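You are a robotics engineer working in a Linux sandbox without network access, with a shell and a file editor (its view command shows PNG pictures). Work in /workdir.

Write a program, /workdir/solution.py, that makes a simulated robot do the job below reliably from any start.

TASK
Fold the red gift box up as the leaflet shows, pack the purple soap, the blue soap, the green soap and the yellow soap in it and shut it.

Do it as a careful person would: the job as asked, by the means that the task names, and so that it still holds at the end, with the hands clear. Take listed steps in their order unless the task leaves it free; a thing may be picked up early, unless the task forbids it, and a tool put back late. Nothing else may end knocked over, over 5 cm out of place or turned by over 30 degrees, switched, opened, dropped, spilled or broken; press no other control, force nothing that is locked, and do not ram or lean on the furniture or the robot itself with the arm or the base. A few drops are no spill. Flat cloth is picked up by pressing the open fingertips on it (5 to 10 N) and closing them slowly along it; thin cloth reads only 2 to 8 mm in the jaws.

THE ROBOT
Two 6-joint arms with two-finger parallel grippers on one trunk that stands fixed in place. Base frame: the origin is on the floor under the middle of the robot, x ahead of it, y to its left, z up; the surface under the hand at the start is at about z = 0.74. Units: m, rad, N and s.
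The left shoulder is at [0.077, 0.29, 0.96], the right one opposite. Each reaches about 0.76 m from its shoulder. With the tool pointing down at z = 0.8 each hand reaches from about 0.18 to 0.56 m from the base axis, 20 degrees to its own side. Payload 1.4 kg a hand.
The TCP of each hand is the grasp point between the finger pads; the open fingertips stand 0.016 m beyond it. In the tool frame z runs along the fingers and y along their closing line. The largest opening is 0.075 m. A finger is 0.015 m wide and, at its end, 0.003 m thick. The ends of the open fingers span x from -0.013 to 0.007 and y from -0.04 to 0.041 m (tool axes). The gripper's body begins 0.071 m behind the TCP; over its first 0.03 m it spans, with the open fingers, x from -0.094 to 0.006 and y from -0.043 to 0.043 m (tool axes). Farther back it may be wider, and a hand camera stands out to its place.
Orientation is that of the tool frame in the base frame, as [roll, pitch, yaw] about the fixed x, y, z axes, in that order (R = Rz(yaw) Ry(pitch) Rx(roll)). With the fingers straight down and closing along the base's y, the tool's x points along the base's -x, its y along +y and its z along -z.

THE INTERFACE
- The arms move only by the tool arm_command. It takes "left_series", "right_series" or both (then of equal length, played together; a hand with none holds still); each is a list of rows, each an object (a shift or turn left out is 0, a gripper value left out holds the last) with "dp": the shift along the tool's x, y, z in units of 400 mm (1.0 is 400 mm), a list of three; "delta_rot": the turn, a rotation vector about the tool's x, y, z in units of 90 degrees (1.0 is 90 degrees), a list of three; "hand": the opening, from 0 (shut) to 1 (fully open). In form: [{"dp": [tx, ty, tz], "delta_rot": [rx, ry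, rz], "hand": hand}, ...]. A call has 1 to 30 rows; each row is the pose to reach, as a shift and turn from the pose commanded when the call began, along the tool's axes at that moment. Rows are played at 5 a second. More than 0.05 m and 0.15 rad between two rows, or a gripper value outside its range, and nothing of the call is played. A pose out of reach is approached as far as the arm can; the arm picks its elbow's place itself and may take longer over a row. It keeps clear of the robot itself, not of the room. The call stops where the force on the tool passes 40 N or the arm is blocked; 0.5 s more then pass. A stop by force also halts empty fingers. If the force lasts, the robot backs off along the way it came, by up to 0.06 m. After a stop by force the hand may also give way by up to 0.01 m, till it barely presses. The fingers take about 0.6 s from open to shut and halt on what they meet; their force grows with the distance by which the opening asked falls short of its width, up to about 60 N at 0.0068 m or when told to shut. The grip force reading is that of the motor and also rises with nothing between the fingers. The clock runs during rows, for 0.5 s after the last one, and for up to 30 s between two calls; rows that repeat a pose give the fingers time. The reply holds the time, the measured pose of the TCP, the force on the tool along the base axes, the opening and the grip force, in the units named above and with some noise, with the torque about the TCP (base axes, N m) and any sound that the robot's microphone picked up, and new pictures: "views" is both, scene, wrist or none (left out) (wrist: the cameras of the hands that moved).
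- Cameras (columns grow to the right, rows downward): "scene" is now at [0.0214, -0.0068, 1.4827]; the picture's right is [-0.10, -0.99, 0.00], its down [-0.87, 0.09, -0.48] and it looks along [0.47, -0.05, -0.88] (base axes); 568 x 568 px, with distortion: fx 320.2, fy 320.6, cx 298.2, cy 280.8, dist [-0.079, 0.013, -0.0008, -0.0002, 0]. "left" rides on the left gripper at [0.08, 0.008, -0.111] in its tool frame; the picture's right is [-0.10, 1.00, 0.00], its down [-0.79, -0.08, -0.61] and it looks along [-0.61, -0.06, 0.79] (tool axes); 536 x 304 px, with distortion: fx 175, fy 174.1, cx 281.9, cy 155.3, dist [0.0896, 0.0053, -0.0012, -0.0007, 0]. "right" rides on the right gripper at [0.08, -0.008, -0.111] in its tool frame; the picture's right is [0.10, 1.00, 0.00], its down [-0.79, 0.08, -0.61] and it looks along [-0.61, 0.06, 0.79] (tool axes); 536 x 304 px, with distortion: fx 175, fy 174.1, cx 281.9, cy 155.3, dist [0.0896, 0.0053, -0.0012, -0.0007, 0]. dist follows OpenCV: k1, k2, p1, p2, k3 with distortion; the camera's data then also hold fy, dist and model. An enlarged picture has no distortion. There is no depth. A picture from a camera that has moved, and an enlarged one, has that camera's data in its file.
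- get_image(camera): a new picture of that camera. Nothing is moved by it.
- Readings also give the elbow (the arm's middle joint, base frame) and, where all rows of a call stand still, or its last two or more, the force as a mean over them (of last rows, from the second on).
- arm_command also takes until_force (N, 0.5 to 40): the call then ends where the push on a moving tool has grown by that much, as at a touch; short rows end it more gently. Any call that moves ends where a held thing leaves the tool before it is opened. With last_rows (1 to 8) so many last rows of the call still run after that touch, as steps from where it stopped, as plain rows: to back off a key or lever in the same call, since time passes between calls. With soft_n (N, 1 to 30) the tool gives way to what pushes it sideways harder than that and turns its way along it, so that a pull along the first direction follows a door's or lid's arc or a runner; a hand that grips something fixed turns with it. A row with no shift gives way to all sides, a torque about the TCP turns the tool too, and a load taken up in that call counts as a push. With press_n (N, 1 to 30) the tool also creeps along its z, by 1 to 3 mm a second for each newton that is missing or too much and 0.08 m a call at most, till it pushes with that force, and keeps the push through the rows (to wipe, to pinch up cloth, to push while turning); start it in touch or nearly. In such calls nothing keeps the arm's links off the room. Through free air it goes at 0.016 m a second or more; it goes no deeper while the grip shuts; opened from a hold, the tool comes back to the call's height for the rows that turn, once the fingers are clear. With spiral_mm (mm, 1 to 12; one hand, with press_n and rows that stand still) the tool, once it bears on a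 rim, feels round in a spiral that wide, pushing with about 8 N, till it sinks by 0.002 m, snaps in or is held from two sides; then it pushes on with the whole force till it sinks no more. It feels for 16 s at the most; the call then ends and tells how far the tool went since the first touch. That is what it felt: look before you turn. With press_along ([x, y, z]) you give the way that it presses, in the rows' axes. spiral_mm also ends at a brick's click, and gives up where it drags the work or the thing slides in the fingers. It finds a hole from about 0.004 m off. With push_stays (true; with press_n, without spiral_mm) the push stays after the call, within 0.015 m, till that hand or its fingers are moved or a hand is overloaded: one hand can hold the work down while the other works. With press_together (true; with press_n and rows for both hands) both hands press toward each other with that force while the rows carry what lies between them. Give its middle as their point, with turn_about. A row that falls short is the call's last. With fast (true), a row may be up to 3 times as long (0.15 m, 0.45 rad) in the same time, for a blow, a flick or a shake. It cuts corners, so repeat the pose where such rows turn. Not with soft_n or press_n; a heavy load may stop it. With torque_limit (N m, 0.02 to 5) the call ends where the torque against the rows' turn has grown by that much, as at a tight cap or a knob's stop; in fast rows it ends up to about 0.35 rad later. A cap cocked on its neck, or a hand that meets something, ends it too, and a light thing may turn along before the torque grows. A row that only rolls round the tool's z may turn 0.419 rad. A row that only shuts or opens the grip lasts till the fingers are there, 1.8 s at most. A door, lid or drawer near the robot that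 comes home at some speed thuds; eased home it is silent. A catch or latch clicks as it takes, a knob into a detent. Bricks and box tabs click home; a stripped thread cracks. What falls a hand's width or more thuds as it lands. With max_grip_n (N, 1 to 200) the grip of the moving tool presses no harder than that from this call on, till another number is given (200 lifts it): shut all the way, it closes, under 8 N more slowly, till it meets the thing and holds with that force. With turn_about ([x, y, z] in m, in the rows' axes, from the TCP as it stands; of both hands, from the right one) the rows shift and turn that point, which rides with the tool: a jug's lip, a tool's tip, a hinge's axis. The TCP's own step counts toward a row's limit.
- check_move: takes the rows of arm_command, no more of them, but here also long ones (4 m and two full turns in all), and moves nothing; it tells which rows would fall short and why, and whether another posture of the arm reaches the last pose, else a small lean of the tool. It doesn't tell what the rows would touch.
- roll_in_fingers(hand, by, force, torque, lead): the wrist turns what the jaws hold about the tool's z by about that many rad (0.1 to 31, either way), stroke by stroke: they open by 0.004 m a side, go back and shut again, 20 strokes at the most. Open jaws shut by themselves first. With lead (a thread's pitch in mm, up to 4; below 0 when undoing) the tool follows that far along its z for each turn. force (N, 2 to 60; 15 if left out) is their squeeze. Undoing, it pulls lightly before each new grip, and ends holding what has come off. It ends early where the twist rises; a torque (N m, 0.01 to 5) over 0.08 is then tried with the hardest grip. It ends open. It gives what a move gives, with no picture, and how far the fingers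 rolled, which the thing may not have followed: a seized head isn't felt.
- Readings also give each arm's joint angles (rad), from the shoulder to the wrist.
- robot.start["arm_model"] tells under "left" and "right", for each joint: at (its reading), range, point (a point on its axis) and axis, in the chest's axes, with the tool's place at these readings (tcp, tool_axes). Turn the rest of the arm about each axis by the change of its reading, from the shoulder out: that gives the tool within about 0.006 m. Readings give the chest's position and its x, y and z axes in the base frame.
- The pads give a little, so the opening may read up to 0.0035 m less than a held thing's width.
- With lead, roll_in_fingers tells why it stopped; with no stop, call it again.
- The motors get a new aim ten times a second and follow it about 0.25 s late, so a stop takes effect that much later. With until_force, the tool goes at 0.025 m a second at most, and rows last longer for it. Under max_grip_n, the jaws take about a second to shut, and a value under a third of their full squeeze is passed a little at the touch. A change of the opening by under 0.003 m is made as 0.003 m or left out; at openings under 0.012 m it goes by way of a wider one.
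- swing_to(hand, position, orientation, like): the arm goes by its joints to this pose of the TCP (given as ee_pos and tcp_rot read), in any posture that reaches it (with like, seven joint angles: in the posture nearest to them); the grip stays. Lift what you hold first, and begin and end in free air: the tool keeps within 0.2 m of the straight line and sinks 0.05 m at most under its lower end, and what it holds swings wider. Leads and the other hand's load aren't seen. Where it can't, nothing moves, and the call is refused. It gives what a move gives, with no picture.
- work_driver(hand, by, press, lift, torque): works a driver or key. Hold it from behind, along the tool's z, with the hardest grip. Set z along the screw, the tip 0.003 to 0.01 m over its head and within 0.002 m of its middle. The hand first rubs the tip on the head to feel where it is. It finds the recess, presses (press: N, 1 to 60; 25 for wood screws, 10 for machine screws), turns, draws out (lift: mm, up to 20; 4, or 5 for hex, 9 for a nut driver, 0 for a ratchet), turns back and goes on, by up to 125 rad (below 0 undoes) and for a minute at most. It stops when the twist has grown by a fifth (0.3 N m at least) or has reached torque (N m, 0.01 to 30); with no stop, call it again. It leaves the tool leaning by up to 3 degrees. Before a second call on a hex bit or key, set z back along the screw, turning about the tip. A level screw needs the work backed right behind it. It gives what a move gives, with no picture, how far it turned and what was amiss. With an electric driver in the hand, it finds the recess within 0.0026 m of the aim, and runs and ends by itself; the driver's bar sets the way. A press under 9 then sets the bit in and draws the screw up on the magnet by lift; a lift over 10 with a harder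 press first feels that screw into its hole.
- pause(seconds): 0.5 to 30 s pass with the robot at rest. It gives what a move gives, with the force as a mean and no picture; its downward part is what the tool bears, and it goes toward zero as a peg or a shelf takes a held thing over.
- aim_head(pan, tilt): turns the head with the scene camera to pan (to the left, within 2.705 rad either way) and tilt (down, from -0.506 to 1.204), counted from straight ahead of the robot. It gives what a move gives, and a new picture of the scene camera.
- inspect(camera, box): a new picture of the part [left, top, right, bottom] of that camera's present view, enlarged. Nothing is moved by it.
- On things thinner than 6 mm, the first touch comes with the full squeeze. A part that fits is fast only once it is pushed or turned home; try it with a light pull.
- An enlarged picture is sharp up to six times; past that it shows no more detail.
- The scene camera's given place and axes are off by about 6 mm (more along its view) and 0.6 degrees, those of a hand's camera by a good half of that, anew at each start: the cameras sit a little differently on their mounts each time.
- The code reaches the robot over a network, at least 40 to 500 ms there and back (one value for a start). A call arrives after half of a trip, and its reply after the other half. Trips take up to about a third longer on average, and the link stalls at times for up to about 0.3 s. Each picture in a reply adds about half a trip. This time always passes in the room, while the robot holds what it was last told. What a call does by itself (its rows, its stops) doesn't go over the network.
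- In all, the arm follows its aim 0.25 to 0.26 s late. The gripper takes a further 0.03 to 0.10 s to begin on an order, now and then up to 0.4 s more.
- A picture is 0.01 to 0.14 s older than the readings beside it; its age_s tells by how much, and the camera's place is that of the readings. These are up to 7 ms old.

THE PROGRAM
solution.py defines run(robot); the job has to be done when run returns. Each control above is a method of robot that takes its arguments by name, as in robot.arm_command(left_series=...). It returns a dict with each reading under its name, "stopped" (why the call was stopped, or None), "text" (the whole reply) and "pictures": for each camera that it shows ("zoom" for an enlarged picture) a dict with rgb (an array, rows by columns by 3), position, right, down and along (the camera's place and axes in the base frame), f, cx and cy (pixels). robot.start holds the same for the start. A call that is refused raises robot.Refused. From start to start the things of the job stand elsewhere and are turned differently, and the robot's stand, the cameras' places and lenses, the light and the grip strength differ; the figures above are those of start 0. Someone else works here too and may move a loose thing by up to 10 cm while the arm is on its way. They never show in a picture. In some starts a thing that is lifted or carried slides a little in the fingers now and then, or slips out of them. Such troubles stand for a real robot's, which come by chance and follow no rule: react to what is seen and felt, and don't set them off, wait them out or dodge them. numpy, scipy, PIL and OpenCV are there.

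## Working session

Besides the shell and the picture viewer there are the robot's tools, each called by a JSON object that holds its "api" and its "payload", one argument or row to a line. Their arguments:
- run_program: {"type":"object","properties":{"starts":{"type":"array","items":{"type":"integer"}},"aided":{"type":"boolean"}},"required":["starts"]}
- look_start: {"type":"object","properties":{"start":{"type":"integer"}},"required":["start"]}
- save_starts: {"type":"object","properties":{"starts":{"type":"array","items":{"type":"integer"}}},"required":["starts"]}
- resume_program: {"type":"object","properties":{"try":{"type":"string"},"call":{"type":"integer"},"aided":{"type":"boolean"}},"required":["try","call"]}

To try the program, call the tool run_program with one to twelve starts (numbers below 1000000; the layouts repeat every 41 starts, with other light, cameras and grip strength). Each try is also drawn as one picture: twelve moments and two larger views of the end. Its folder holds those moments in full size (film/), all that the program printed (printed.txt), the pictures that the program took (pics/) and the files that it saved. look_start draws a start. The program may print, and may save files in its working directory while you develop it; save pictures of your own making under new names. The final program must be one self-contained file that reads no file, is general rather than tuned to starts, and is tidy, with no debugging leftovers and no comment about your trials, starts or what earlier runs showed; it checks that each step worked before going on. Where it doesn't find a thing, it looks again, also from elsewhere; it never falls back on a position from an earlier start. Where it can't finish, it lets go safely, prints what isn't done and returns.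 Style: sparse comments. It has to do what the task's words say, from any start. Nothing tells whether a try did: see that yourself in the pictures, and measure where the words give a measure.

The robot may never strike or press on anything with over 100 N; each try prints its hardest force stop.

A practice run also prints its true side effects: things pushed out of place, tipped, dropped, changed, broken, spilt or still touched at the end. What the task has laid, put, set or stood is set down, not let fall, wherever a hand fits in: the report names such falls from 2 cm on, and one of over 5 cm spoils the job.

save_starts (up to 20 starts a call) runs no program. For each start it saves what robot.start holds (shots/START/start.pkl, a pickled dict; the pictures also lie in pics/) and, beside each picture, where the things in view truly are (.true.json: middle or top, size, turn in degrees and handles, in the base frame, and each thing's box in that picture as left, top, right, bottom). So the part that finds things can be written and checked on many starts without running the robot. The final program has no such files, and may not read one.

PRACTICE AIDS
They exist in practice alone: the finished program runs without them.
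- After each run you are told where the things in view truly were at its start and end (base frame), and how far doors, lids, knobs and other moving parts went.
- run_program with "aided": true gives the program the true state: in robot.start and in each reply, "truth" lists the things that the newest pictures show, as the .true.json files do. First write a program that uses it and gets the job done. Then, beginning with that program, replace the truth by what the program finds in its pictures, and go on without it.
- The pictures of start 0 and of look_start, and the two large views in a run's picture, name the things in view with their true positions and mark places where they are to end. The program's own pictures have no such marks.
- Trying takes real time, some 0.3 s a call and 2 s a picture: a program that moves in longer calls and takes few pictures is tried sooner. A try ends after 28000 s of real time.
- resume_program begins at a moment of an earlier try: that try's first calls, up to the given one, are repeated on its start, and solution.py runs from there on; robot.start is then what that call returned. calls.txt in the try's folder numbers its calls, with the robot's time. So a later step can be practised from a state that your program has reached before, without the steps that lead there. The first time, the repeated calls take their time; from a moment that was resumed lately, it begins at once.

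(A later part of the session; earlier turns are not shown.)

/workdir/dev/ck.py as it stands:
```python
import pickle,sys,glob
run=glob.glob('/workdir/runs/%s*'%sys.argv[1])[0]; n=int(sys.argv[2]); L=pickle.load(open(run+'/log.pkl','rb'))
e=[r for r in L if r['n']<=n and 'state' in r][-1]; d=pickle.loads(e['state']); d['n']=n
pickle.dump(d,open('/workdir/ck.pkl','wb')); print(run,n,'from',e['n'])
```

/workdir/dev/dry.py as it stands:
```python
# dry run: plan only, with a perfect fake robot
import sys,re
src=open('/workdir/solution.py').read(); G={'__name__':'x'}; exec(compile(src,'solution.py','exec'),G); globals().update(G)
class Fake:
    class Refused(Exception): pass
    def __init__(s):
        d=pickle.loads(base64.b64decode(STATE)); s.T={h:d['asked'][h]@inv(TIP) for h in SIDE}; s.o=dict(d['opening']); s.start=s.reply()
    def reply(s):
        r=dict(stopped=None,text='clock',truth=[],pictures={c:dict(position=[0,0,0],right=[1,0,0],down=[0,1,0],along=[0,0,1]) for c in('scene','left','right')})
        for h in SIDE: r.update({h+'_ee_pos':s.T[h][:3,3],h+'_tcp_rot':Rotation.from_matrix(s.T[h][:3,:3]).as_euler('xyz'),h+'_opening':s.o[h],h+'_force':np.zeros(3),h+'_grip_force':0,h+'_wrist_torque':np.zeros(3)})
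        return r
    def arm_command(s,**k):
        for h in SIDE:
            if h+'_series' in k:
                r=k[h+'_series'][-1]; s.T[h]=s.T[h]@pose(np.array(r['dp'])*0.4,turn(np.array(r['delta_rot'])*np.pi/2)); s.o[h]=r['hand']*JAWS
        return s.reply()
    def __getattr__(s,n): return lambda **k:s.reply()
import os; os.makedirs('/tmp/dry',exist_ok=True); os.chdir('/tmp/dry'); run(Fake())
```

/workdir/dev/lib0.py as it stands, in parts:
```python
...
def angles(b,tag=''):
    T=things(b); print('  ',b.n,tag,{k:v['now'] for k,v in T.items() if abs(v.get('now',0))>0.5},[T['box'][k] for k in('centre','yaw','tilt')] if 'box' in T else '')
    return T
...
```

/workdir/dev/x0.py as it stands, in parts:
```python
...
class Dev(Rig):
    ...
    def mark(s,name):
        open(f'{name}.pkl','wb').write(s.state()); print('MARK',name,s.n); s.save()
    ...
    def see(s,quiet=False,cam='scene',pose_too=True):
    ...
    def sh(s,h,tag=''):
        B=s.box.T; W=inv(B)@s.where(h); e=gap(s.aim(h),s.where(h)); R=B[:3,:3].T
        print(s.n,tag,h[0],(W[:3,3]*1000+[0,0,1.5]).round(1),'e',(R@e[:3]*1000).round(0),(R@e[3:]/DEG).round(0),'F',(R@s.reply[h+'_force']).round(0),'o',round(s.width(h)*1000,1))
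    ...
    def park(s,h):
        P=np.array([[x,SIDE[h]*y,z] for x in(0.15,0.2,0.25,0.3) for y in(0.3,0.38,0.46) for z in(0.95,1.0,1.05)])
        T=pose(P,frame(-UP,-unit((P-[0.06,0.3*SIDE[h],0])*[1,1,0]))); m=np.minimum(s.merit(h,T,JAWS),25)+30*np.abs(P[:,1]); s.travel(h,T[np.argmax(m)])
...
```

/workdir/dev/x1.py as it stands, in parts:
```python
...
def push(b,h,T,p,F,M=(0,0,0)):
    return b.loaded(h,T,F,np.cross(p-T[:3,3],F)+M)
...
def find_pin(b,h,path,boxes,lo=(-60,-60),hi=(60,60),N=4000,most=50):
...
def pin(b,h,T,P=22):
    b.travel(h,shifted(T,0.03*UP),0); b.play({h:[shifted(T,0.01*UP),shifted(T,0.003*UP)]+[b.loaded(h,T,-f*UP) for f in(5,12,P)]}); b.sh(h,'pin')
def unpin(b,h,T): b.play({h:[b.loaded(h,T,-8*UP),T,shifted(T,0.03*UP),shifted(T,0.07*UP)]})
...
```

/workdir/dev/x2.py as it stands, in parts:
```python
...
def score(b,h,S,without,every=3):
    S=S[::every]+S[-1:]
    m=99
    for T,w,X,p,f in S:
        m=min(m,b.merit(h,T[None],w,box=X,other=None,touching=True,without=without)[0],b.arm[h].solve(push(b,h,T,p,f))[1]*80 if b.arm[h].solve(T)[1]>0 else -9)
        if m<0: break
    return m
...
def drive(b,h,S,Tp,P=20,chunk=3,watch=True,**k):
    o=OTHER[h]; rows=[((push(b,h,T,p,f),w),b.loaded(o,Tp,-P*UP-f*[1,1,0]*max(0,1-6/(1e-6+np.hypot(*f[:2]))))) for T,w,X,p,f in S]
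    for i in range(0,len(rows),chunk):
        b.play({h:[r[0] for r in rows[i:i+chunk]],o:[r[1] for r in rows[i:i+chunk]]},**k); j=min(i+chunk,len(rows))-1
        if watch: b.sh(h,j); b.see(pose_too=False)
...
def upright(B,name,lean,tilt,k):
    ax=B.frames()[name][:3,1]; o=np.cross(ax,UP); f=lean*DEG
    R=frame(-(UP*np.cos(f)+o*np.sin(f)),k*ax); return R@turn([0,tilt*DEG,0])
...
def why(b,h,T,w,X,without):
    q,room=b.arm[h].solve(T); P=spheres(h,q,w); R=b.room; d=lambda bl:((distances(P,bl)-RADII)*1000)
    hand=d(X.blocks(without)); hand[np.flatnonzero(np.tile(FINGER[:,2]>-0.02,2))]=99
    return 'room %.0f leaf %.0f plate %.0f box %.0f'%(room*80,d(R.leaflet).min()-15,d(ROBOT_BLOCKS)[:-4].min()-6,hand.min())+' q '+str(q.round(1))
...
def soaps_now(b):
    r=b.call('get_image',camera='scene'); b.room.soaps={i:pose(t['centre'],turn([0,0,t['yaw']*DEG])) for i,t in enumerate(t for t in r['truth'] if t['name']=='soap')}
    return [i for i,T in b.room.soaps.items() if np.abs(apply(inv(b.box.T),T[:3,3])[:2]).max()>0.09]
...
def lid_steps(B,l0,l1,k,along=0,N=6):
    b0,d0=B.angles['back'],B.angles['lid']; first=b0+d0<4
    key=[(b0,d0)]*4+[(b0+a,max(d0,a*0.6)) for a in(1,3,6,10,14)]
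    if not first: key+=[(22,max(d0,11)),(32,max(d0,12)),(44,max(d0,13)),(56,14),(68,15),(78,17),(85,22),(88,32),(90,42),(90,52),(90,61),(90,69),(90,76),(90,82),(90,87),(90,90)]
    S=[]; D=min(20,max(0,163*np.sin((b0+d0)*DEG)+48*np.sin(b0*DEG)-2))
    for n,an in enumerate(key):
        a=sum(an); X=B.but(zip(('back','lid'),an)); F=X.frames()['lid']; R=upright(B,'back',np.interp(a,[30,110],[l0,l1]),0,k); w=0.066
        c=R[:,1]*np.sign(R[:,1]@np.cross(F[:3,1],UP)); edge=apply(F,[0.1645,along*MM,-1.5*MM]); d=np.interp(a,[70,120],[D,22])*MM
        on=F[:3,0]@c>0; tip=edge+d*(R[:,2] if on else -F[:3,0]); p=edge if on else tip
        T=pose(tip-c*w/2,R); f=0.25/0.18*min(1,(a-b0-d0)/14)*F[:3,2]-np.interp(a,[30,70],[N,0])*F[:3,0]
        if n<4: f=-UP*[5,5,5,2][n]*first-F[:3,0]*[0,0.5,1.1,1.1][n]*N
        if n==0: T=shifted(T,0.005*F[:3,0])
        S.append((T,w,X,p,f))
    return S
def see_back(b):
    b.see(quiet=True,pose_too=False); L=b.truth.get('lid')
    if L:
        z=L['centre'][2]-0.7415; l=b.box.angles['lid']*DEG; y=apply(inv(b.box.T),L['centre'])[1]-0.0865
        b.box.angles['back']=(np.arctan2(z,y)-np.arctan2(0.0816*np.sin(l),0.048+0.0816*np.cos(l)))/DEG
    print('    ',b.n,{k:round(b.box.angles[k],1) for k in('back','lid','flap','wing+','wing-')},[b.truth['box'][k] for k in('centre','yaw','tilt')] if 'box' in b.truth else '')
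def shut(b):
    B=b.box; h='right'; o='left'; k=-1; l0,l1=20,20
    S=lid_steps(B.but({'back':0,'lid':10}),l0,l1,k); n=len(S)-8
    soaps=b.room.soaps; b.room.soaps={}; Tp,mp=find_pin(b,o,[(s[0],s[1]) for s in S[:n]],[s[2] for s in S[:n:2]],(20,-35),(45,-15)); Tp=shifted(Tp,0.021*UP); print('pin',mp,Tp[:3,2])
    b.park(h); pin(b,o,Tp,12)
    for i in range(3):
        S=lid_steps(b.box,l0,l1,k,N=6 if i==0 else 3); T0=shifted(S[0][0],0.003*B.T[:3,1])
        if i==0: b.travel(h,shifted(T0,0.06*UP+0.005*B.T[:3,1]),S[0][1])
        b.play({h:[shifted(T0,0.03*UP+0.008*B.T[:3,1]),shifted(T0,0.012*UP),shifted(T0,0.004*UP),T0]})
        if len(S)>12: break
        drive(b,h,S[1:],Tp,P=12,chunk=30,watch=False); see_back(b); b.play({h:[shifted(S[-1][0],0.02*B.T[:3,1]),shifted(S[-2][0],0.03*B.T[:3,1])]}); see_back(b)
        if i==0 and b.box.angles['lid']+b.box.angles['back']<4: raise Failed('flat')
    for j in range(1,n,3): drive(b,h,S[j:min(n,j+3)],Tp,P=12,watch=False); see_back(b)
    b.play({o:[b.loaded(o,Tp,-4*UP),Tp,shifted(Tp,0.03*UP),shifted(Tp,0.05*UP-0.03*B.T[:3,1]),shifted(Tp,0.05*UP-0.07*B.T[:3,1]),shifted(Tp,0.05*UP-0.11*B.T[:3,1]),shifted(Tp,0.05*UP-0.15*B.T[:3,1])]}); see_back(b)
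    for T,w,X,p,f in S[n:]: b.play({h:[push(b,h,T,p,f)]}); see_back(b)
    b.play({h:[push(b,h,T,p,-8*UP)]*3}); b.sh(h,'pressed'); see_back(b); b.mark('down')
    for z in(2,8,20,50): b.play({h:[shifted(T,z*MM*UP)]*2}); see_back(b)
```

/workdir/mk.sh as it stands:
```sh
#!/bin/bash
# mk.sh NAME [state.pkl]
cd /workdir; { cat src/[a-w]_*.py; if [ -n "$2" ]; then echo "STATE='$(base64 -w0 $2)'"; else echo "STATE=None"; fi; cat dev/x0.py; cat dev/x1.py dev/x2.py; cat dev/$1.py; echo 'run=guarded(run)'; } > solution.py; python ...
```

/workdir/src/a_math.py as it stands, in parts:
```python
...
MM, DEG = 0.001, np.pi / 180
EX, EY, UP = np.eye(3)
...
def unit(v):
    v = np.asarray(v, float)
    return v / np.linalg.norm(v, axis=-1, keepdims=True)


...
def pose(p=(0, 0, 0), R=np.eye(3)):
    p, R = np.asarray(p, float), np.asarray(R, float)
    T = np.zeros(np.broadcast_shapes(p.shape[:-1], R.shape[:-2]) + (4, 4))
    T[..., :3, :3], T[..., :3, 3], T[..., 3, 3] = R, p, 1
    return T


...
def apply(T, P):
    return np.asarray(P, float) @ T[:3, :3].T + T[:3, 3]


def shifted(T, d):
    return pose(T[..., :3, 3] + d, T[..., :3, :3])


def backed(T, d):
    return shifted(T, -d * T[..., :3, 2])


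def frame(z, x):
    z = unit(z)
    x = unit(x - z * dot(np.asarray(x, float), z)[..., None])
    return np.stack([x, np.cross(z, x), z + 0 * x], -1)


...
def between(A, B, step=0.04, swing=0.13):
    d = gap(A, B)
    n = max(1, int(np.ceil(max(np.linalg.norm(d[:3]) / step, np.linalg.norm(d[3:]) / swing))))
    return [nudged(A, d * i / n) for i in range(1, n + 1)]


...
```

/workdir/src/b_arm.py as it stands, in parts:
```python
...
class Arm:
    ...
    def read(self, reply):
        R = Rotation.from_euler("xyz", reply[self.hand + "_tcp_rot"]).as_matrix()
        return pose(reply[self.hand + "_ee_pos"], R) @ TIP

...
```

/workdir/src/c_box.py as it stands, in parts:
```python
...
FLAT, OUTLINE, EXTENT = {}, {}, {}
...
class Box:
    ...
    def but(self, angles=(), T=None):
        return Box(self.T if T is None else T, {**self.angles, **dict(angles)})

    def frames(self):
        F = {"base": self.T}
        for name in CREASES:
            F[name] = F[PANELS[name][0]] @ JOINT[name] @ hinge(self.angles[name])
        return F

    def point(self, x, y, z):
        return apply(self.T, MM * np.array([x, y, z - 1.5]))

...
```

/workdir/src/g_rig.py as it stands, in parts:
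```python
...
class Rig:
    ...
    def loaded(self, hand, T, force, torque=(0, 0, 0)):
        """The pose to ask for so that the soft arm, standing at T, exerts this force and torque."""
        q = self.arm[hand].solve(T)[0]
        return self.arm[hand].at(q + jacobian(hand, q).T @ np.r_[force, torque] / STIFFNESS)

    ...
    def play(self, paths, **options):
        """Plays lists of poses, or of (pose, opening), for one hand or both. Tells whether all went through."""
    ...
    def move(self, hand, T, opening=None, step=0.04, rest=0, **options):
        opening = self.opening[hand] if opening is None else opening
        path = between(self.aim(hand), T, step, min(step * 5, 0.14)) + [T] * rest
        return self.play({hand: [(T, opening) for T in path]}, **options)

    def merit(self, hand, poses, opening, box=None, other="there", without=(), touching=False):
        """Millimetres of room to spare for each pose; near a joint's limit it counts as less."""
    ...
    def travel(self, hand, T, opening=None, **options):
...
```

{"api": "resume_program", "payload": {
  "try": "051_start26",
  "call": 464,
  "aided": true
}}

```text
start 26: the program ran to its end; ended at 950 s after 48 calls; force stops 0; side effects: gift lavender is still touched; picture: runs/056_start26/film.png
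truly, at the start (base frame, m): red gift box middle [0.345, 0.168, 0.741], turned 169.0 degrees; soap middle [0.288, 0.456, 0.75], turned -57.0 degrees; red gift box inside top [0.345, 0.166, 0.743], turned 169.0 degrees; soap middle [0.395, 0.471, 0.75], turned 144.0 degrees; soap middle [0.395, 0.575, 0.75], turned -58.0 degrees; soap middle [0.527, 0.494, 0.75], turned -169.0 degrees; red gift box back wall middle [0.325, 0.059, 0.741], turned to -0.0 degrees (shut 90.0, open 0.0); red gift box lid middle [0.305, -0.045, 0.741], turned to 0.0 degrees (shut 90.0, open 0.0); red gift box right back ear middle [0.211, 0.081, 0.741], turned to 0.0 degrees (shut 90.0, open 0.0); red gift box right lid wing middle [0.201, -0.028, 0.741], turned to 0.0 degrees (shut 90.0, open 0.0); red gift box left lid wing middle [0.408, -0.068, 0.741], turned to 0.0 degrees (shut 90.0, open 0.0); red gift box lid flap middle [0.286, -0.144, 0.741], turned to 0.0 degrees (shut 90.0, open 0.0); red gift box right side middle [0.231, 0.189, 0.741], turned to 0.0 degrees (shut 90.0, open 0.0); red gift box left back ear middle [0.438, 0.038, 0.741], turned to 0.0 degrees (shut 90.0, open 0.0); red gift box left side middle [0.459, 0.146, 0.741], turned to 0.0 degrees (shut 90.0, open 0.0); red gift box front wall middle [0.366, 0.276, 0.741], turned to -0.0 degrees (shut 90.0, open 0.0)
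truly, at the end (base frame, m): red gift box middle [0.342, 0.116, 0.741], turned 172.0 degrees; soap middle [0.309, 0.146, 0.753], turned -8.0 degrees; red gift box inside top [0.342, 0.114, 0.743], turned 172.0 degrees; soap middle [0.384, 0.134, 0.753], turned -8.0 degrees; soap middle [0.3, 0.083, 0.753], turned -8.0 degrees; soap middle [0.375, 0.072, 0.753], turned 172.0 degrees; red gift box right front ear middle [0.292, 0.208, 0.766], turned to 89.6 degrees (shut 90.0, open 0.0); red gift box lid flap middle [0.3, -0.176, 0.761], turned to 97.5 degrees (shut 90.0, open 0.0); red gift box inner wall middle [0.354, 0.195, 0.766], turned to 94.0 degrees (shut 90.0, open 0.0); red gift box wall top middle [0.354, 0.199, 0.79], turned to 85.1 degrees (shut 90.0, open 0.0); red gift box right side middle [0.251, 0.129, 0.766], turned to 89.6 degrees (shut 90.0, open 0.0); red gift box front wall middle [0.355, 0.202, 0.766], turned to 89.4 degrees (shut 90.0, open 0.0); red gift box lid middle [0.311, -0.098, 0.742], turned to -0.2 degrees (shut 90.0, open 0.0); red gift box left front ear middle [0.416, 0.19, 0.766], turned to 89.6 degrees (shut 90.0, open 0.0); red gift box right back ear middle [0.265, 0.038, 0.766], turned to 79.9 degrees (shut 90.0, open 0.0); red gift box right lid wing middle [0.226, -0.089, 0.76], turned to 94.5 degrees (shut 90.0, open 0.0)
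truly, parts that move: red gift box back wall turns from 90 (shut) to 0 (open) degrees: -0 at the start, -0.1 to 0.1 on the way, 0.1 at the end; red gift box lid turns from 90 (shut) to 0 (open) degrees: 0 at the start, -0.2 to 12.2 on the way, -0.2 at the end; red gift box right back ear turns from 90 (shut) to 0 (open) degrees: 0 at the start, 0 to 79.9 on the way, 79.9 at the end; red gift box right lid wing turns from 90 (shut) to 0 (open) degrees: 0 at the start, 0 to 94.5 on the way, 94.5 at the end; red gift box left lid wing turns from 90 (shut) to 0 (open) degrees: 0 at the start, 0 to 98.1 on the way, 98.1 at the end; red gift box lid flap turns from 90 (shut) to 0 (open) degrees: 0 at the start, 0 to 97.7 on the way, 97.5 at the end; red gift box right side turns from 90 (shut) to 0 (open) degrees: 0 at the start, 0 to 89.6 on the way, 89.6 at the end; red gift box left back ear turns from 90 (shut) to 0 (open) degrees: 0 at the start, 0 to 77.2 on the way, 77.2 at the end
       465 flap 98 be+ 80 wing+ 94 be- 77 wing- 98 [[0.342, 0.116, 0.742], 172.0, 0] 
soap 0 3.4 left 0
grip 54.4
soap 1 3.4 left 0
grip 55.3
soap 2 7.6 left 0
grip 54.2
soap 3 7.5 left -10
grip 54.9
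       503 flap 98 be+ 80 wing+ 94 be- 77 wing- 98 [[0.342, 0.116, 0.741], 172.0, 0] 
MARK packed 503
pin 5.235372030983782 [-0.23  -0.621 -0.75 ]
506 pin l [ 38.8 -21.5  26.7] e [ 2. 10.  8.] [ 3. -1.  1.] F [ 0.  0. 15.] o 0.0
     510 {'back': np.float64(11.6), 'lid': 12.2, 'flap': 97.7, 'wing+': 94.5, 'wing-': 98.1} [[0.342, 0.116, 0.741], 172.0, 0]
     512 {'back': np.float64(0.3), 'lid': -0.2, 'flap': 97.5, 'wing+': 94.5, 'wing-': 98.1} [[0.342, 0.116, 0.741], 172.0, 0]
FAILED flat
```

```bash
cd /workdir; python - <<'E'
s=open('dev/x2.py').read()
s=s.replace("    if not first: key+=[(22,max(d0,11))","    if first: key+=[(20,14),(26,16),(32,17),(38,18)]\n    if not first: key+=[(22,max(d0,11))")
s=s.replace("np.interp(a,[30,70],[N,0])*F[:3,0]\n        if n<4: f=-UP*[5,5,5,2][n]*first","np.interp(a,[30,70],[N,N*first])*F[:3,0]\n        if n<4: f=-UP*[5,5,5,2][n]*first")
s=s.replace("if len(S)>12: break","if len(S)>16: break")
s=s.replace("drive(b,h,S[1:],Tp,P=12,chunk=30,watch=False); see_back(b); b.play","drive(b,h,S[1:9],Tp,P=12,chunk=30,watch=False); see_back(b); drive(b,h,S[9:11],Tp,P=12,watch=False); see_back(b); drive(b,h,S[11:],Tp,P=12,watch=False); see_back(b); b.play")
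s=s.replace("{k:round(b.box.angles[k],1) for k","{k:round(float(b.box.angles[k])) for k")
open('dev/x2.py','w').write(s)
E
./mk.sh p11 ck.pkl
```

```text
(no output)
```

{"api": "resume_program", "payload": {
  "try": "051_start26",
  "call": 464,
  "aided": true
}}

```text
start 26: the program ran to its end; ended at 997 s after 93 calls; force stops 0; side effects: none; picture: runs/057_start26/film.png
truly, at the start (base frame, m): red gift box middle [0.345, 0.168, 0.741], turned 169.0 degrees; soap middle [0.288, 0.456, 0.75], turned -57.0 degrees; red gift box inside top [0.345, 0.166, 0.743], turned 169.0 degrees; soap middle [0.395, 0.471, 0.75], turned 144.0 degrees; soap middle [0.395, 0.575, 0.75], turned -58.0 degrees; soap middle [0.527, 0.494, 0.75], turned -169.0 degrees; red gift box back wall middle [0.325, 0.059, 0.741], turned to -0.0 degrees (shut 90.0, open 0.0); red gift box lid middle [0.305, -0.045, 0.741], turned to 0.0 degrees (shut 90.0, open 0.0); red gift box right back ear middle [0.211, 0.081, 0.741], turned to 0.0 degrees (shut 90.0, open 0.0); red gift box right lid wing middle [0.201, -0.028, 0.741], turned to 0.0 degrees (shut 90.0, open 0.0); red gift box left lid wing middle [0.408, -0.068, 0.741], turned to 0.0 degrees (shut 90.0, open 0.0); red gift box lid flap middle [0.286, -0.144, 0.741], turned to 0.0 degrees (shut 90.0, open 0.0); red gift box right side middle [0.231, 0.189, 0.741], turned to 0.0 degrees (shut 90.0, open 0.0); red gift box left back ear middle [0.438, 0.038, 0.741], turned to 0.0 degrees (shut 90.0, open 0.0); red gift box left side middle [0.459, 0.146, 0.741], turned to 0.0 degrees (shut 90.0, open 0.0); red gift box front wall middle [0.366, 0.276, 0.741], turned to -0.0 degrees (shut 90.0,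 open 0.0)
truly, at the end (base frame, m): red gift box middle [0.342, 0.116, 0.741], turned 172.0 degrees; soap middle [0.308, 0.145, 0.753], turned -8.0 degrees; red gift box inside top [0.342, 0.114, 0.743], turned 172.0 degrees; soap middle [0.383, 0.135, 0.753], turned -8.0 degrees; soap middle [0.3, 0.082, 0.753], turned -8.0 degrees; soap middle [0.376, 0.071, 0.753], turned 172.0 degrees; red gift box wall top middle [0.354, 0.199, 0.79], turned to 85.1 degrees (shut 90.0, open 0.0); red gift box inner wall middle [0.354, 0.195, 0.766], turned to 94.0 degrees (shut 90.0, open 0.0); red gift box front wall middle [0.355, 0.202, 0.766], turned to 89.4 degrees (shut 90.0, open 0.0); red gift box right front ear middle [0.292, 0.208, 0.766], turned to 89.6 degrees (shut 90.0, open 0.0); red gift box right side middle [0.251, 0.129, 0.766], turned to 89.5 degrees (shut 90.0, open 0.0); red gift box left side middle [0.433, 0.103, 0.766], turned to 88.9 degrees (shut 90.0, open 0.0); red gift box right back ear middle [0.265, 0.038, 0.766], turned to 79.9 degrees (shut 90.0, open 0.0); red gift box left back ear middle [0.394, 0.019, 0.766], turned to 77.4 degrees (shut 90.0, open 0.0); red gift box back wall middle [0.326, 0.006, 0.742], turned to 0.0 degrees (shut 90.0, open 0.0); gift box leaflet middle [0.64, 0.125, 0.875], turned -90.0 degrees
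truly, parts that move: red gift box back wall turns from 90 (shut) to 0 (open) degrees: -0 at the start, -0.1 to -0 on the way, 0 at the end; red gift box lid turns from 90 (shut) to 0 (open) degrees: 0 at the start, 0 to 30 on the way, 12.4 at the end; red gift box right back ear turns from 90 (shut) to 0 (open) degrees: 0 at the start, 0 to 79.9 on the way, 79.9 at the end; red gift box right lid wing turns from 90 (shut) to 0 (open) degrees: 0 at the start, 0 to 94.5 on the way, 94.5 at the end; red gift box left lid wing turns from 90 (shut) to 0 (open) degrees: 0 at the start, 0 to 98.1 on the way, 98.1 at the end; red gift box lid flap turns from 90 (shut) to 0 (open) degrees: 0 at the start, 0 to 97.7 on the way, 97.3 at the end; red gift box right side turns from 90 (shut) to 0 (open) degrees: 0 at the start, 0 to 89.6 on the way, 89.5 at the end; red gift box left back ear turns from 90 (shut) to 0 (open) degrees: 0 at the start, 0 to 77.4 on the way, 77.4 at the end
2.0, 0]
     512 {'back': 16, 'lid': 30, 'flap': 98, 'wing+': 94, 'wing-': 98} [[0.342, 0.116, 0.741], 172.0, 0]
     514 {'back': 0, 'lid': 6, 'flap': 98, 'wing+': 94, 'wing-': 98} [[0.342, 0.116, 0.741], 172.0, 0]
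     516 {'back': 0, 'lid': 6, 'flap': 97, 'wing+': 94, 'wing-': 98} [[0.342, 0.116, 0.741], 172.0, 0]
     519 {'back': 0, 'lid': 6, 'flap': 97, 'wing+': 94, 'wing-': 98} [[0.342, 0.116, 0.741], 172.0, 0]
     521 {'back': 1, 'lid': 12, 'flap': 97, 'wing+': 94, 'wing-': 98} [[0.342, 0.116, 0.741], 172.0, 0]
     523 {'back': 12, 'lid': 24, 'flap': 97, 'wing+': 94, 'wing-': 98} [[0.342, 0.116, 0.741], 172.0, 0]
     525 {'back': 0, 'lid': 12, 'flap': 97, 'wing+': 94, 'wing-': 98} [[0.342, 0.116, 0.741], 172.0, 0]
     527 {'back': 0, 'lid': 12, 'flap': 97, 'wing+': 94, 'wing-': 98} [[0.342, 0.116, 0.741], 172.0, 0]
     529 {'back': 0, 'lid': 12, 'flap': 97, 'wing+': 94, 'wing-': 98} [[0.342, 0.116, 0.741], 172.0, 0]
     531 {'back': 0, 'lid': 12, 'flap': 97, 'wing+': 94, 'wing-': 98} [[0.342, 0.116, 0.741], 172.0, 0]
     533 {'back': 0, 'lid': 12, 'flap': 97, 'wing+': 94, 'wing-': 98} [[0.342, 0.116, 0.741], 172.0, 0]
     535 {'back': 0, 'lid': 12, 'flap': 97, 'wing+': 94, 'wing-': 98} [[0.342, 0.116, 0.741], 172.0, 0]
     537 {'back': 0, 'lid': 12, 'flap': 97, 'wing+': 94, 'wing-': 98} [[0.342, 0.116, 0.741], 172.0, 0]
     539 {'back': 0, 'lid': 12, 'flap': 97, 'wing+': 94, 'wing-': 98} [[0.342, 0.116, 0.741], 172.0, 0]
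     541 {'back': 0, 'lid': 12, 'flap': 97, 'wing+': 94, 'wing-': 98} [[0.342, 0.116, 0.741], 172.0, 0]
     543 {'back': 0, 'lid': 12, 'flap': 97, 'wing+': 94, 'wing-': 98} [[0.342, 0.116, 0.741], 172.0, 0]
     545 {'back': 0, 'lid': 12, 'flap': 97, 'wing+': 94, 'wing-': 98} [[0.342, 0.116, 0.741], 172.0, 0]
     547 {'back': 0, 'lid': 12, 'flap': 97, 'wing+': 94, 'wing-': 98} [[0.342, 0.116, 0.741], 172.0, 0]
548 pressed r [ -0.9 -77.8  49.4] e [-0. -1.  0.] [-0. -0. -0.] F [ 0.  1. -1.] o 65.6
     549 {'back': 0, 'lid': 12, 'flap': 97, 'wing+': 94, 'wing-': 98} [[0.342, 0.116, 0.741], 172.0, 0]
MARK down 549
     551 {'back': 0, 'lid': 12, 'flap': 97, 'wing+': 94, 'wing-': 98} [[0.342, 0.116, 0.741], 172.0, 0]
     553 {'back': 0, 'lid': 12, 'flap': 97, 'wing+': 94, 'wing-': 98} [[0.342, 0.116, 0.741], 172.0, 0]
     555 {'back': 0, 'lid': 12, 'flap': 97, 'wing+': 94, 'wing-': 98} [[0.342, 0.116, 0.741], 172.0, 0]
     557 {'back': 0, 'lid': 12, 'flap': 97, 'wing+': 94, 'wing-': 98} [[0.342, 0.116, 0.741], 172.0, 0]
```

```bash
cd /workdir
cat >> dev/x2.py <<'E'
def wing_steps(B,name,k,lean0,lean1,top=88,y=195):
    S=[]; s=np.sign(FLAT[name][1,1]); ax=B.T[:3,0]
    for a in np.r_[0,4,np.arange(10,top+1,(top-10)/9)]:
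        X=B.but({'back':a,'lid':min(8,a/2)}); F=X.but({name:90}).frames()[name]; p=apply(X.frames()[name],[0.016,s*(y-216)*MM,0])
        l=max(lean0-a-min(8,a/2),lean1)*DEG; R=frame(-UP*np.cos(l)-B.T[:3,1]*np.sin(l),k*B.T[:3,1]); n=X.frames()['back'][:3,2]
        S.append((pose(p,R),0,X,p,n*0.3/0.11*min(1,a/14)+X.frames()['lid'][:3,0]*3*min(1,a/14)))
    return S
def over_steps(B,l0,l1,k,along=0):
    b0,d0=B.angles['back'],B.angles['lid']
    key=[(b0,d0),(b0+8,d0+5),(b0+15,d0+12),(66,26),(70,36),(73,46),(76,56),(79,64),(82,71),(85,77),(88,82),(90,86),(90,90)]; S=[]
    for n,an in enumerate(key):
        a=sum(an); X=B.but(zip(('back','lid'),an)); F=X.frames()['lid']; R=upright(B,'back',np.interp(a,[30,110],[l0,l1]),0,k); w=0.066
        c=R[:,1]*np.sign(R[:,1]@np.cross(F[:3,1],UP)); edge=apply(F,[0.1645,along*MM,-1.5*MM]); d=35*MM
        on=F[:3,0]@c>0; tip=edge+d*(R[:,2] if on else -F[:3,0]); p=edge if on else tip
        S.append((pose(tip-c*w/2,R),w,X,p,0.25/0.16*min(1,n/2)*F[:3,2]))
    return S
def shut(b):
    B=b.box; h='right'; o='left'; k=-1; l0,l1=20,20; W=['lid','flap','wing+','wing-','back']
    C=[(min(score(b,h,wing_steps(B,nm,kk,a,c),[nm]),10)-c/20+a/20,nm,kk,a,c) for nm in('wing+','wing-') for kk in(1,-1) for a in(15,30) for c in(-20,-35)]; print(sorted(C)[-2:]); m,nm,kk,a,c=max(C); V=wing_steps(B,nm,kk,a,c)
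    S=over_steps(B.but({'back':42,'lid':3}),l0,l1,k); n=len(S)-7
    soaps=b.room.soaps; b.room.soaps={}; Tp,mp=find_pin(b,o,[(s[0],s[1]) for s in S[:n]+V[-4:]*2],[s[2] for s in S[:n:2]],(20,-35),(45,-15)); Tp=shifted(Tp,0.021*UP); print('pin',mp,Tp[:3,2])
    b.park(h); pin(b,o,Tp,14); T0=V[0][0]; b.travel(h,backed(T0,0.045),0.025); b.move(h,T0,step=0.015,rest=1); b.play({h:[(T0,0)]*8},max_grip_n=15); b.sh(h,'pinched')
    for j in range(1,len(V),3): drive(b,h,V[j:j+3],Tp,P=14,watch=False); see_back(b)
    back=[s[0] for s in V[::-1] if s[2].angles['back']>40]; b.play({h:back+[(back[-1],0.025)]*3+[backed(back[-1],0.04)]},max_grip_n=200); see_back(b); b.park(h); see_back(b); b.mark('raised')
    S=over_steps(b.box,l0,l1,k); T0=shifted(S[0][0],0.008*B.T[:3,1]); b.travel(h,backed(T0,0.08),S[0][1]); b.move(h,T0,step=0.02)
    for j in range(0,n,2): drive(b,h,S[j:min(n,j+2)],Tp,P=12,watch=False); see_back(b)
    b.play({o:[b.loaded(o,Tp,-4*UP),Tp,shifted(Tp,0.03*UP),shifted(Tp,0.05*UP-0.03*B.T[:3,1]),shifted(Tp,0.05*UP-0.07*B.T[:3,1]),shifted(Tp,0.05*UP-0.11*B.T[:3,1]),shifted(Tp,0.05*UP-0.15*B.T[:3,1])]}); see_back(b)
    for T,w,X,p,f in S[n:]: b.play({h:[push(b,h,T,p,f)]}); see_back(b)
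    b.play({h:[push(b,h,T,p,-8*UP)]*3}); b.sh(h,'pressed'); see_back(b); b.mark('down')
    for z in(2,20,60): b.play({h:[shifted(T,z*MM*UP)]*2}); see_back(b)
E
cat > dev/p12.py <<'E'
def run(robot):
    b=Dev(robot); b.see(); print(soaps_now(b)); shut(b)
E
sed -i "s/print('    ',b.n,{k:round(float(b.box.angles\[k\])) for k in('back','lid','flap','wing+','wing-')}/print('    ',b.n,[round(float(b.box.angles[k])) for k in('back','lid','flap','wing+','wing-')]/" dev/x2.py
python dev/ck.py 057 503; ./mk.sh p12 ck.pkl; python dev/dry.py 2>&1 | grep -v '^  \|^[0-9]* ' | cut -c1-200
```

```text
/workdir/runs/057_start26 503 from 503
[]
[(np.float64(-2.4659640861735266), 'wing-', -1, 30, -20), (np.float64(-1.7159640861735266), 'wing-', -1, 30, -35)]
pin 10.961546854936312 [ 0.029 -0.482 -0.875]
MARK raised 523
MARK down 549
```

```bash
cd /workdir; cat > dev/p13.py <<'E'
def run(robot):
    b=Dev(robot); B=b.box
    for nm in('wing+','wing-'):
        for k in(1,-1):
            print(nm,k); V=wing_steps(B,nm,k,20,-20)
            for s in V[::3]+V[-1:]: print(round(s[2].angles['back']),why(b,'right',s[0],0,s[2],[nm]))
E
./mk.sh p13 ck.pkl; python dev/dry.py
```

```text
wing+ 1
0 room 51 leaf 271 plate 16 box 34 q [ 0.9  0.3  2.4  0.1  1.4 -0.5]
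19 room 51 leaf 270 plate 38 box 35 q [ 1.   0.6  1.8  0.9  1.6 -0.4]
45 room 12 leaf 271 plate 54 box 32 q [ 1.1  0.8  1.3  1.4  1.7 -0.3]
71 room -9 leaf 274 plate 69 box 22 q [ 1.1  1.1  0.8  1.6  1.7 -0.3]
88 room -31 leaf 272 plate 67 box -13 q [ 1.1  1.4  0.2  1.9  1.7 -0.3]
wing+ -1
0 room -29 leaf 271 plate 5 box 8 q [ 0.7  0.3  2.7 -0.1  1.3  2.4]
19 room -45 leaf 285 plate 36 box 9 q [0.9 0.3 2.2 0.8 1.6 2.6]
45 room -55 leaf 294 plate 58 box -5 q [1.  0.5 1.7 1.2 1.7 2.8]
71 room -59 leaf 294 plate 69 box -13 q [1.1 0.7 1.4 1.4 1.7 2.8]
88 room -61 leaf 290 plate 73 box -18 q [1.1 0.8 1.2 1.5 1.7 2.8]
wing- 1
0 room 83 leaf 119 plate 185 box 34 q [ 0.5  0.7  1.8  0.4  1.3 -0.9]
19 room 32 leaf 127 plate 169 box 35 q [ 0.7  0.9  1.2  1.1  1.7 -0.8]
45 room -24 leaf 130 plate 124 box 25 q [ 0.8  1.4  0.2  1.8  1.8 -0.6]
71 room -37 leaf 153 plate 123 box -10 q [ 0.8  1.4  0.2  1.8  1.8 -0.6]
88 room -54 leaf 161 plate 117 box -37 q [ 0.9  1.4  0.2  1.8  1.8 -0.5]
wing- -1
0 room 0 leaf 119 plate 174 box 7 q [0.3 0.6 2.  0.3 1.3 2.1]
19 room -16 leaf 129 plate 182 box 8 q [0.5 0.7 1.6 0.9 1.7 2.3]
45 room -28 leaf 141 plate 170 box -5 q [0.7 0.9 1.  1.4 1.8 2.4]
71 room -33 leaf 145 plate 164 box -13 q [0.7 1.2 0.5 1.8 1.8 2.5]
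88 room -37 leaf 150 plate 140 box -9 q [0.8 1.3 0.2 1.9 1.8 2.5]
```

```bash
cd /workdir; cat >> dev/x2.py <<'E'
def lid_fork(B,an,lean,k,d,w,along=0):
    X=B.but(zip(('back','lid'),an)); F=X.frames()['lid']; R=upright(B,'back',lean,0,k)
    c=R[:,1]*np.sign(R[:,1]@np.cross(F[:3,1],UP)); edge=apply(F,[0.1645,along*MM,-1.5*MM])
    on=F[:3,0]@c>0; tip=edge+d*MM*(R[:,2] if on else -F[:3,0])
    return pose(tip-c*w/2,R),w,X,(edge if on else tip),F
def pass1(B,k,N=5):
    S=[]
    for n,an in enumerate([(0,0)]*4+[(2,2),(5,5),(9,9),(13,14),(15,21),(16,29),(16,37),(17,45),(17,52)]):
        T,w,X,p,F=lid_fork(B,an,20,k,0,0.066); f=0.25/0.18*min(1,sum(an)/14)*F[:3,2]-N*F[:3,0]
        if n<4: f=-UP*[5,5,5,2][n]-F[:3,0]*[0,0.5,1.1,1.1][n]*N
        S.append((shifted(T,0.005*F[:3,0]*(n==0)),w,X,p,f))
    return S
def pass2(B,k,lean=48):
    d0=B.angles['lid']; S=[]
    for n,(a,c,l,d) in enumerate([(0,d0,lean,15),(3,d0+3,lean,35),(8,max(d0+7,24),lean,55),(14,30,lean,68),(24,30,lean-3,70),(36,30,lean-12,70),(48,30,lean-22,70),(60,30,15,70),(72,30,8,68),(82,31,3,60),(88,34,0,50),(86,44,0,42),(84,54,0,36),(83,63,0,32),(83,71,0,30),(85,77,0,30),(88,82,0,30),(90,86,0,30),(90,90,0,30)]):
        T,w,X,p,F=lid_fork(B,(a,c),l,k,d,0.074); S.append((T,w,X,p,0.3/(0.2-d*MM)*min(1,n/3)*F[:3,2]-F[:3,0]*np.interp(n,[0,2,4,5],[0,2,2,0])))
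    return S
def shut(b):
    B=b.box; h='right'; o='left'; k=-1; W=['lid','flap','wing+','wing-','back']
    for kk in(1,-1): print(kk,score(b,h,pass1(B,kk),W),[round(score(b,h,[s],W)) for s in pass2(B.but({'lid':19}),kk)])
    S=pass2(B.but({'lid':19}),k); n=11
    soaps=b.room.soaps; b.room.soaps={}; Tp,mp=find_pin(b,o,[(s[0],s[1]) for s in S[:n]],[s[2] for s in S[:n:2]],(20,-35),(45,-15),most=60); Tp=shifted(Tp,0.021*UP); print('pin',mp,Tp[:3,2])
    b.park(h); pin(b,o,Tp,14); S=pass1(B,k); T0=shifted(S[0][0],0.003*B.T[:3,1]); b.travel(h,shifted(T0,0.06*UP+0.005*B.T[:3,1]),S[0][1])
    b.play({h:[shifted(T0,0.03*UP+0.008*B.T[:3,1]),shifted(T0,0.012*UP),shifted(T0,0.004*UP),T0]})
    for j0,j1 in((1,9),(9,11),(11,13)): drive(b,h,S[j0:j1],Tp,P=14,chunk=30,watch=False); see_back(b)
    b.play({h:[s[0] for s in S[:-6:-1]]+[shifted(S[-5][0],0.04*B.T[:3,1]+0.03*UP),shifted(S[-5][0],0.06*B.T[:3,1]+0.06*UP)]}); see_back(b)
    S=pass2(b.box,k); T0=shifted(S[0][0],0.008*B.T[:3,1]); b.travel(h,backed(T0,0.06),S[0][1]); b.move(h,T0,step=0.02)
    for j in range(0,n,2): drive(b,h,S[j:min(n,j+2)],Tp,P=14,watch=False); see_back(b)
    b.play({o:[b.loaded(o,Tp,-4*UP),Tp,shifted(Tp,0.03*UP),shifted(Tp,0.05*UP-0.03*B.T[:3,1]),shifted(Tp,0.05*UP-0.07*B.T[:3,1]),shifted(Tp,0.05*UP-0.11*B.T[:3,1]),shifted(Tp,0.05*UP-0.15*B.T[:3,1])]}); see_back(b)
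    for T,w,X,p,f in S[n:]: b.play({h:[push(b,h,T,p,f)]}); see_back(b)
    b.play({h:[push(b,h,T,p,-8*UP)]*3}); b.sh(h,'pressed'); see_back(b); b.mark('down')
    for z in(2,20,60): b.play({h:[shifted(T,z*MM*UP)]*2}); see_back(b)
E
./mk.sh p12 ck.pkl; python dev/dry.py 2>&1 | grep -v '^  \|^[0-9][0-9][0-9] ' | cut -c1-200
```

```text
[]
1 -40.94088341293336 [-51, -41, -30, -21, -17, -12, -9, -9, 1, 4, -9, -14, -17, -23, -27, -29, -31, -31, -31]
-1 18.22623372144388 [41, 42, 44, 46, 52, 65, 68, 45, 22, -9, -24, -32, -38, -43, -47, -49, -51, -52, -51]
Traceback (most recent call last):
TypeError: 'NoneType' object is not subscriptable
```

```bash
cd /workdir; cat >> dev/x2.py <<'E'
def pass2(B,k):
    d0=B.angles['lid']; S=[]
    for n,(a,c,l,d) in enumerate([(0,d0,35,12),(3,d0+3,35,22),(8,max(d0+7,24),35,30),(13,32,35,30),(16,42,32,30),(17,54,28,30),(18,66,25,30),(19,78,25,30),(20,90,25,30),(20,100,25,30)]):
        T,w,X,p,F=lid_fork(B,(a,c),l,k,d,0.074); S.append((T,w,X,p,2*min(1,n/3)*F[:3,2]-F[:3,0]*np.interp(n,[0,2,4,5],[0,2,2,0])))
    return S
def pass3(B,k):
    d0=B.angles['lid']; S=[]
    for n,(a,c,l,s) in enumerate([(3,d0,50,150),(10,d0+4,50,110),(14,55,50,70),(16,54,50,45),(28,54,48,40),(42,54,45,40),(55,54,42,40),(67,54,38,40),(78,54,34,40),(86,55,30,45),(89,58,28,65),(89,64,26,85),(89,70,24,105),(89,76,22,120),(90,82,20,130),(90,86,20,135),(90,90,20,135)]):
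        X=B.but({'back':a,'lid':c}); F=X.frames()['lid']; R=upright(B,'back',l,0,k); p=apply(F,[s*MM,0,-1.5*MM-3*MM])
        if n<3: p=apply(B.but({'back':16,'lid':54}).frames()['lid'],[0.045,0,-0.0045])-R[:,2]*(s-45)*MM
        S.append((pose(p,R),0,X,p,(n>3)*0.3/(s*MM+0.048*np.cos(c*DEG))*F[:3,2]))
    return S
def shut(b):
    h='right'; o='left'; k=-1; W=['lid','flap','wing+','wing-','back']; B=b.box
    T=pose(B.point(0,190,3),upright(B,'back',0,0,k)); D=np.array([0.01,-0.11,0]); pin(b,h,T,12); b.play({h:[b.loaded(h,X,-12*UP+6*unit(D)) for X in between(T,shifted(T,D),0.015)]}); unpin(b,h,shifted(T,D)); b.park(h)
    if not b.see(): b.box.T=shifted(b.box.T,D)
    B=b.box; S3=pass3(B.but({'lid':50}),k); n=8
    print(score(b,h,pass1(B,k),W),[round(score(b,h,[s],W)) for s in pass2(B.but({'lid':19}),k)+S3])
    S=pass2(B.but({'lid':19}),k)
    soaps=b.room.soaps; b.room.soaps={}; Tp,mp=find_pin(b,o,[(s[0],s[1]) for s in S+S3[:n]],[S[-1][2],S3[n-1][2]],(20,-40),(45,-15),most=60); Tp=shifted(Tp,0.021*UP); print('pin',mp,Tp[:3,2])
    pin(b,o,Tp,14); S=pass1(B,k); T0=shifted(S[0][0],0.003*B.T[:3,1]); b.travel(h,shifted(T0,0.06*UP+0.005*B.T[:3,1]),S[0][1])
    b.play({h:[shifted(T0,0.03*UP+0.008*B.T[:3,1]),shifted(T0,0.012*UP),shifted(T0,0.004*UP),T0]})
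    for j0,j1 in((1,9),(9,11),(11,13)): drive(b,h,S[j0:j1],Tp,P=14,chunk=30,watch=False); see_back(b)
    b.play({h:[s[0] for s in S[:-6:-1]]+[shifted(S[-5][0],0.04*B.T[:3,1]+0.03*UP),shifted(S[-5][0],0.06*B.T[:3,1]+0.06*UP)]}); see_back(b)
    S=pass2(b.box,k); T0=shifted(S[0][0],0.008*B.T[:3,1]); b.travel(h,backed(T0,0.06),S[0][1]); b.move(h,T0,step=0.02)
    for j in range(0,len(S),3): drive(b,h,S[j:j+3],Tp,P=14,watch=False); see_back(b)
    b.play({h:[s[0] for s in S[:3:-1]]+[shifted(S[4][0],0.03*B.T[:3,1]+0.03*UP),shifted(S[4][0],0.04*B.T[:3,1]+0.08*UP)]}); see_back(b); b.mark('upright')
    S=pass3(b.box,k); b.travel(h,shifted(S[0][0],0.03*B.T[:3,1]+0.0*UP),0)
    for j in range(0,n,2): drive(b,h,S[j:min(n,j+2)],Tp,P=14,watch=False); see_back(b)
    Tq=pose(B.point(20,-91,30),upright(B,'front',25,0,np.sign(Tp[:3,0]@B.frames()['front'][:3,1]))); print(b.merit(o,Tq[None],0,touching=True,other=None))
    b.play({o:[b.loaded(o,Tp,-4*UP),Tp,shifted(Tp,0.035*UP),shifted(Tp,0.045*UP-0.03*B.T[:3,1]),shifted(Tq,0.04*UP-0.02*B.T[:3,1]),shifted(Tq,-0.015*B.T[:3,1]),b.loaded(o,Tq,3*B.T[:3,1])]}); see_back(b)
    for T,w,X,p,f in S[n:]: b.play({h:[push(b,h,T,p,f)]}); see_back(b)
    b.play({h:[push(b,h,T,p,-8*UP-2*B.T[:3,1])]*3}); b.sh(h,'pressed'); see_back(b); b.mark('down')
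    for z in(2,20,60): b.play({h:[shifted(T,z*MM*UP)]*2}); see_back(b)
E
./mk.sh p12 ck.pkl; python dev/dry.py 2>&1 | grep -v '^  \|^[0-9][0-9][0-9] ' | cut -c1-200
```

```text
[]
18.22623372144388 [57, 56, 55, 55, 60, 58, 55, 57, 59, 62, 36, 36, 36, 37, 38, 44, 50, 48, 47, 52, 69, 77, 76, 71, 58, 47, 40]
pin 6.348055726452464 [-0.342 -0.577 -0.742]
MARK upright 535
[12.401]
MARK down 566
```

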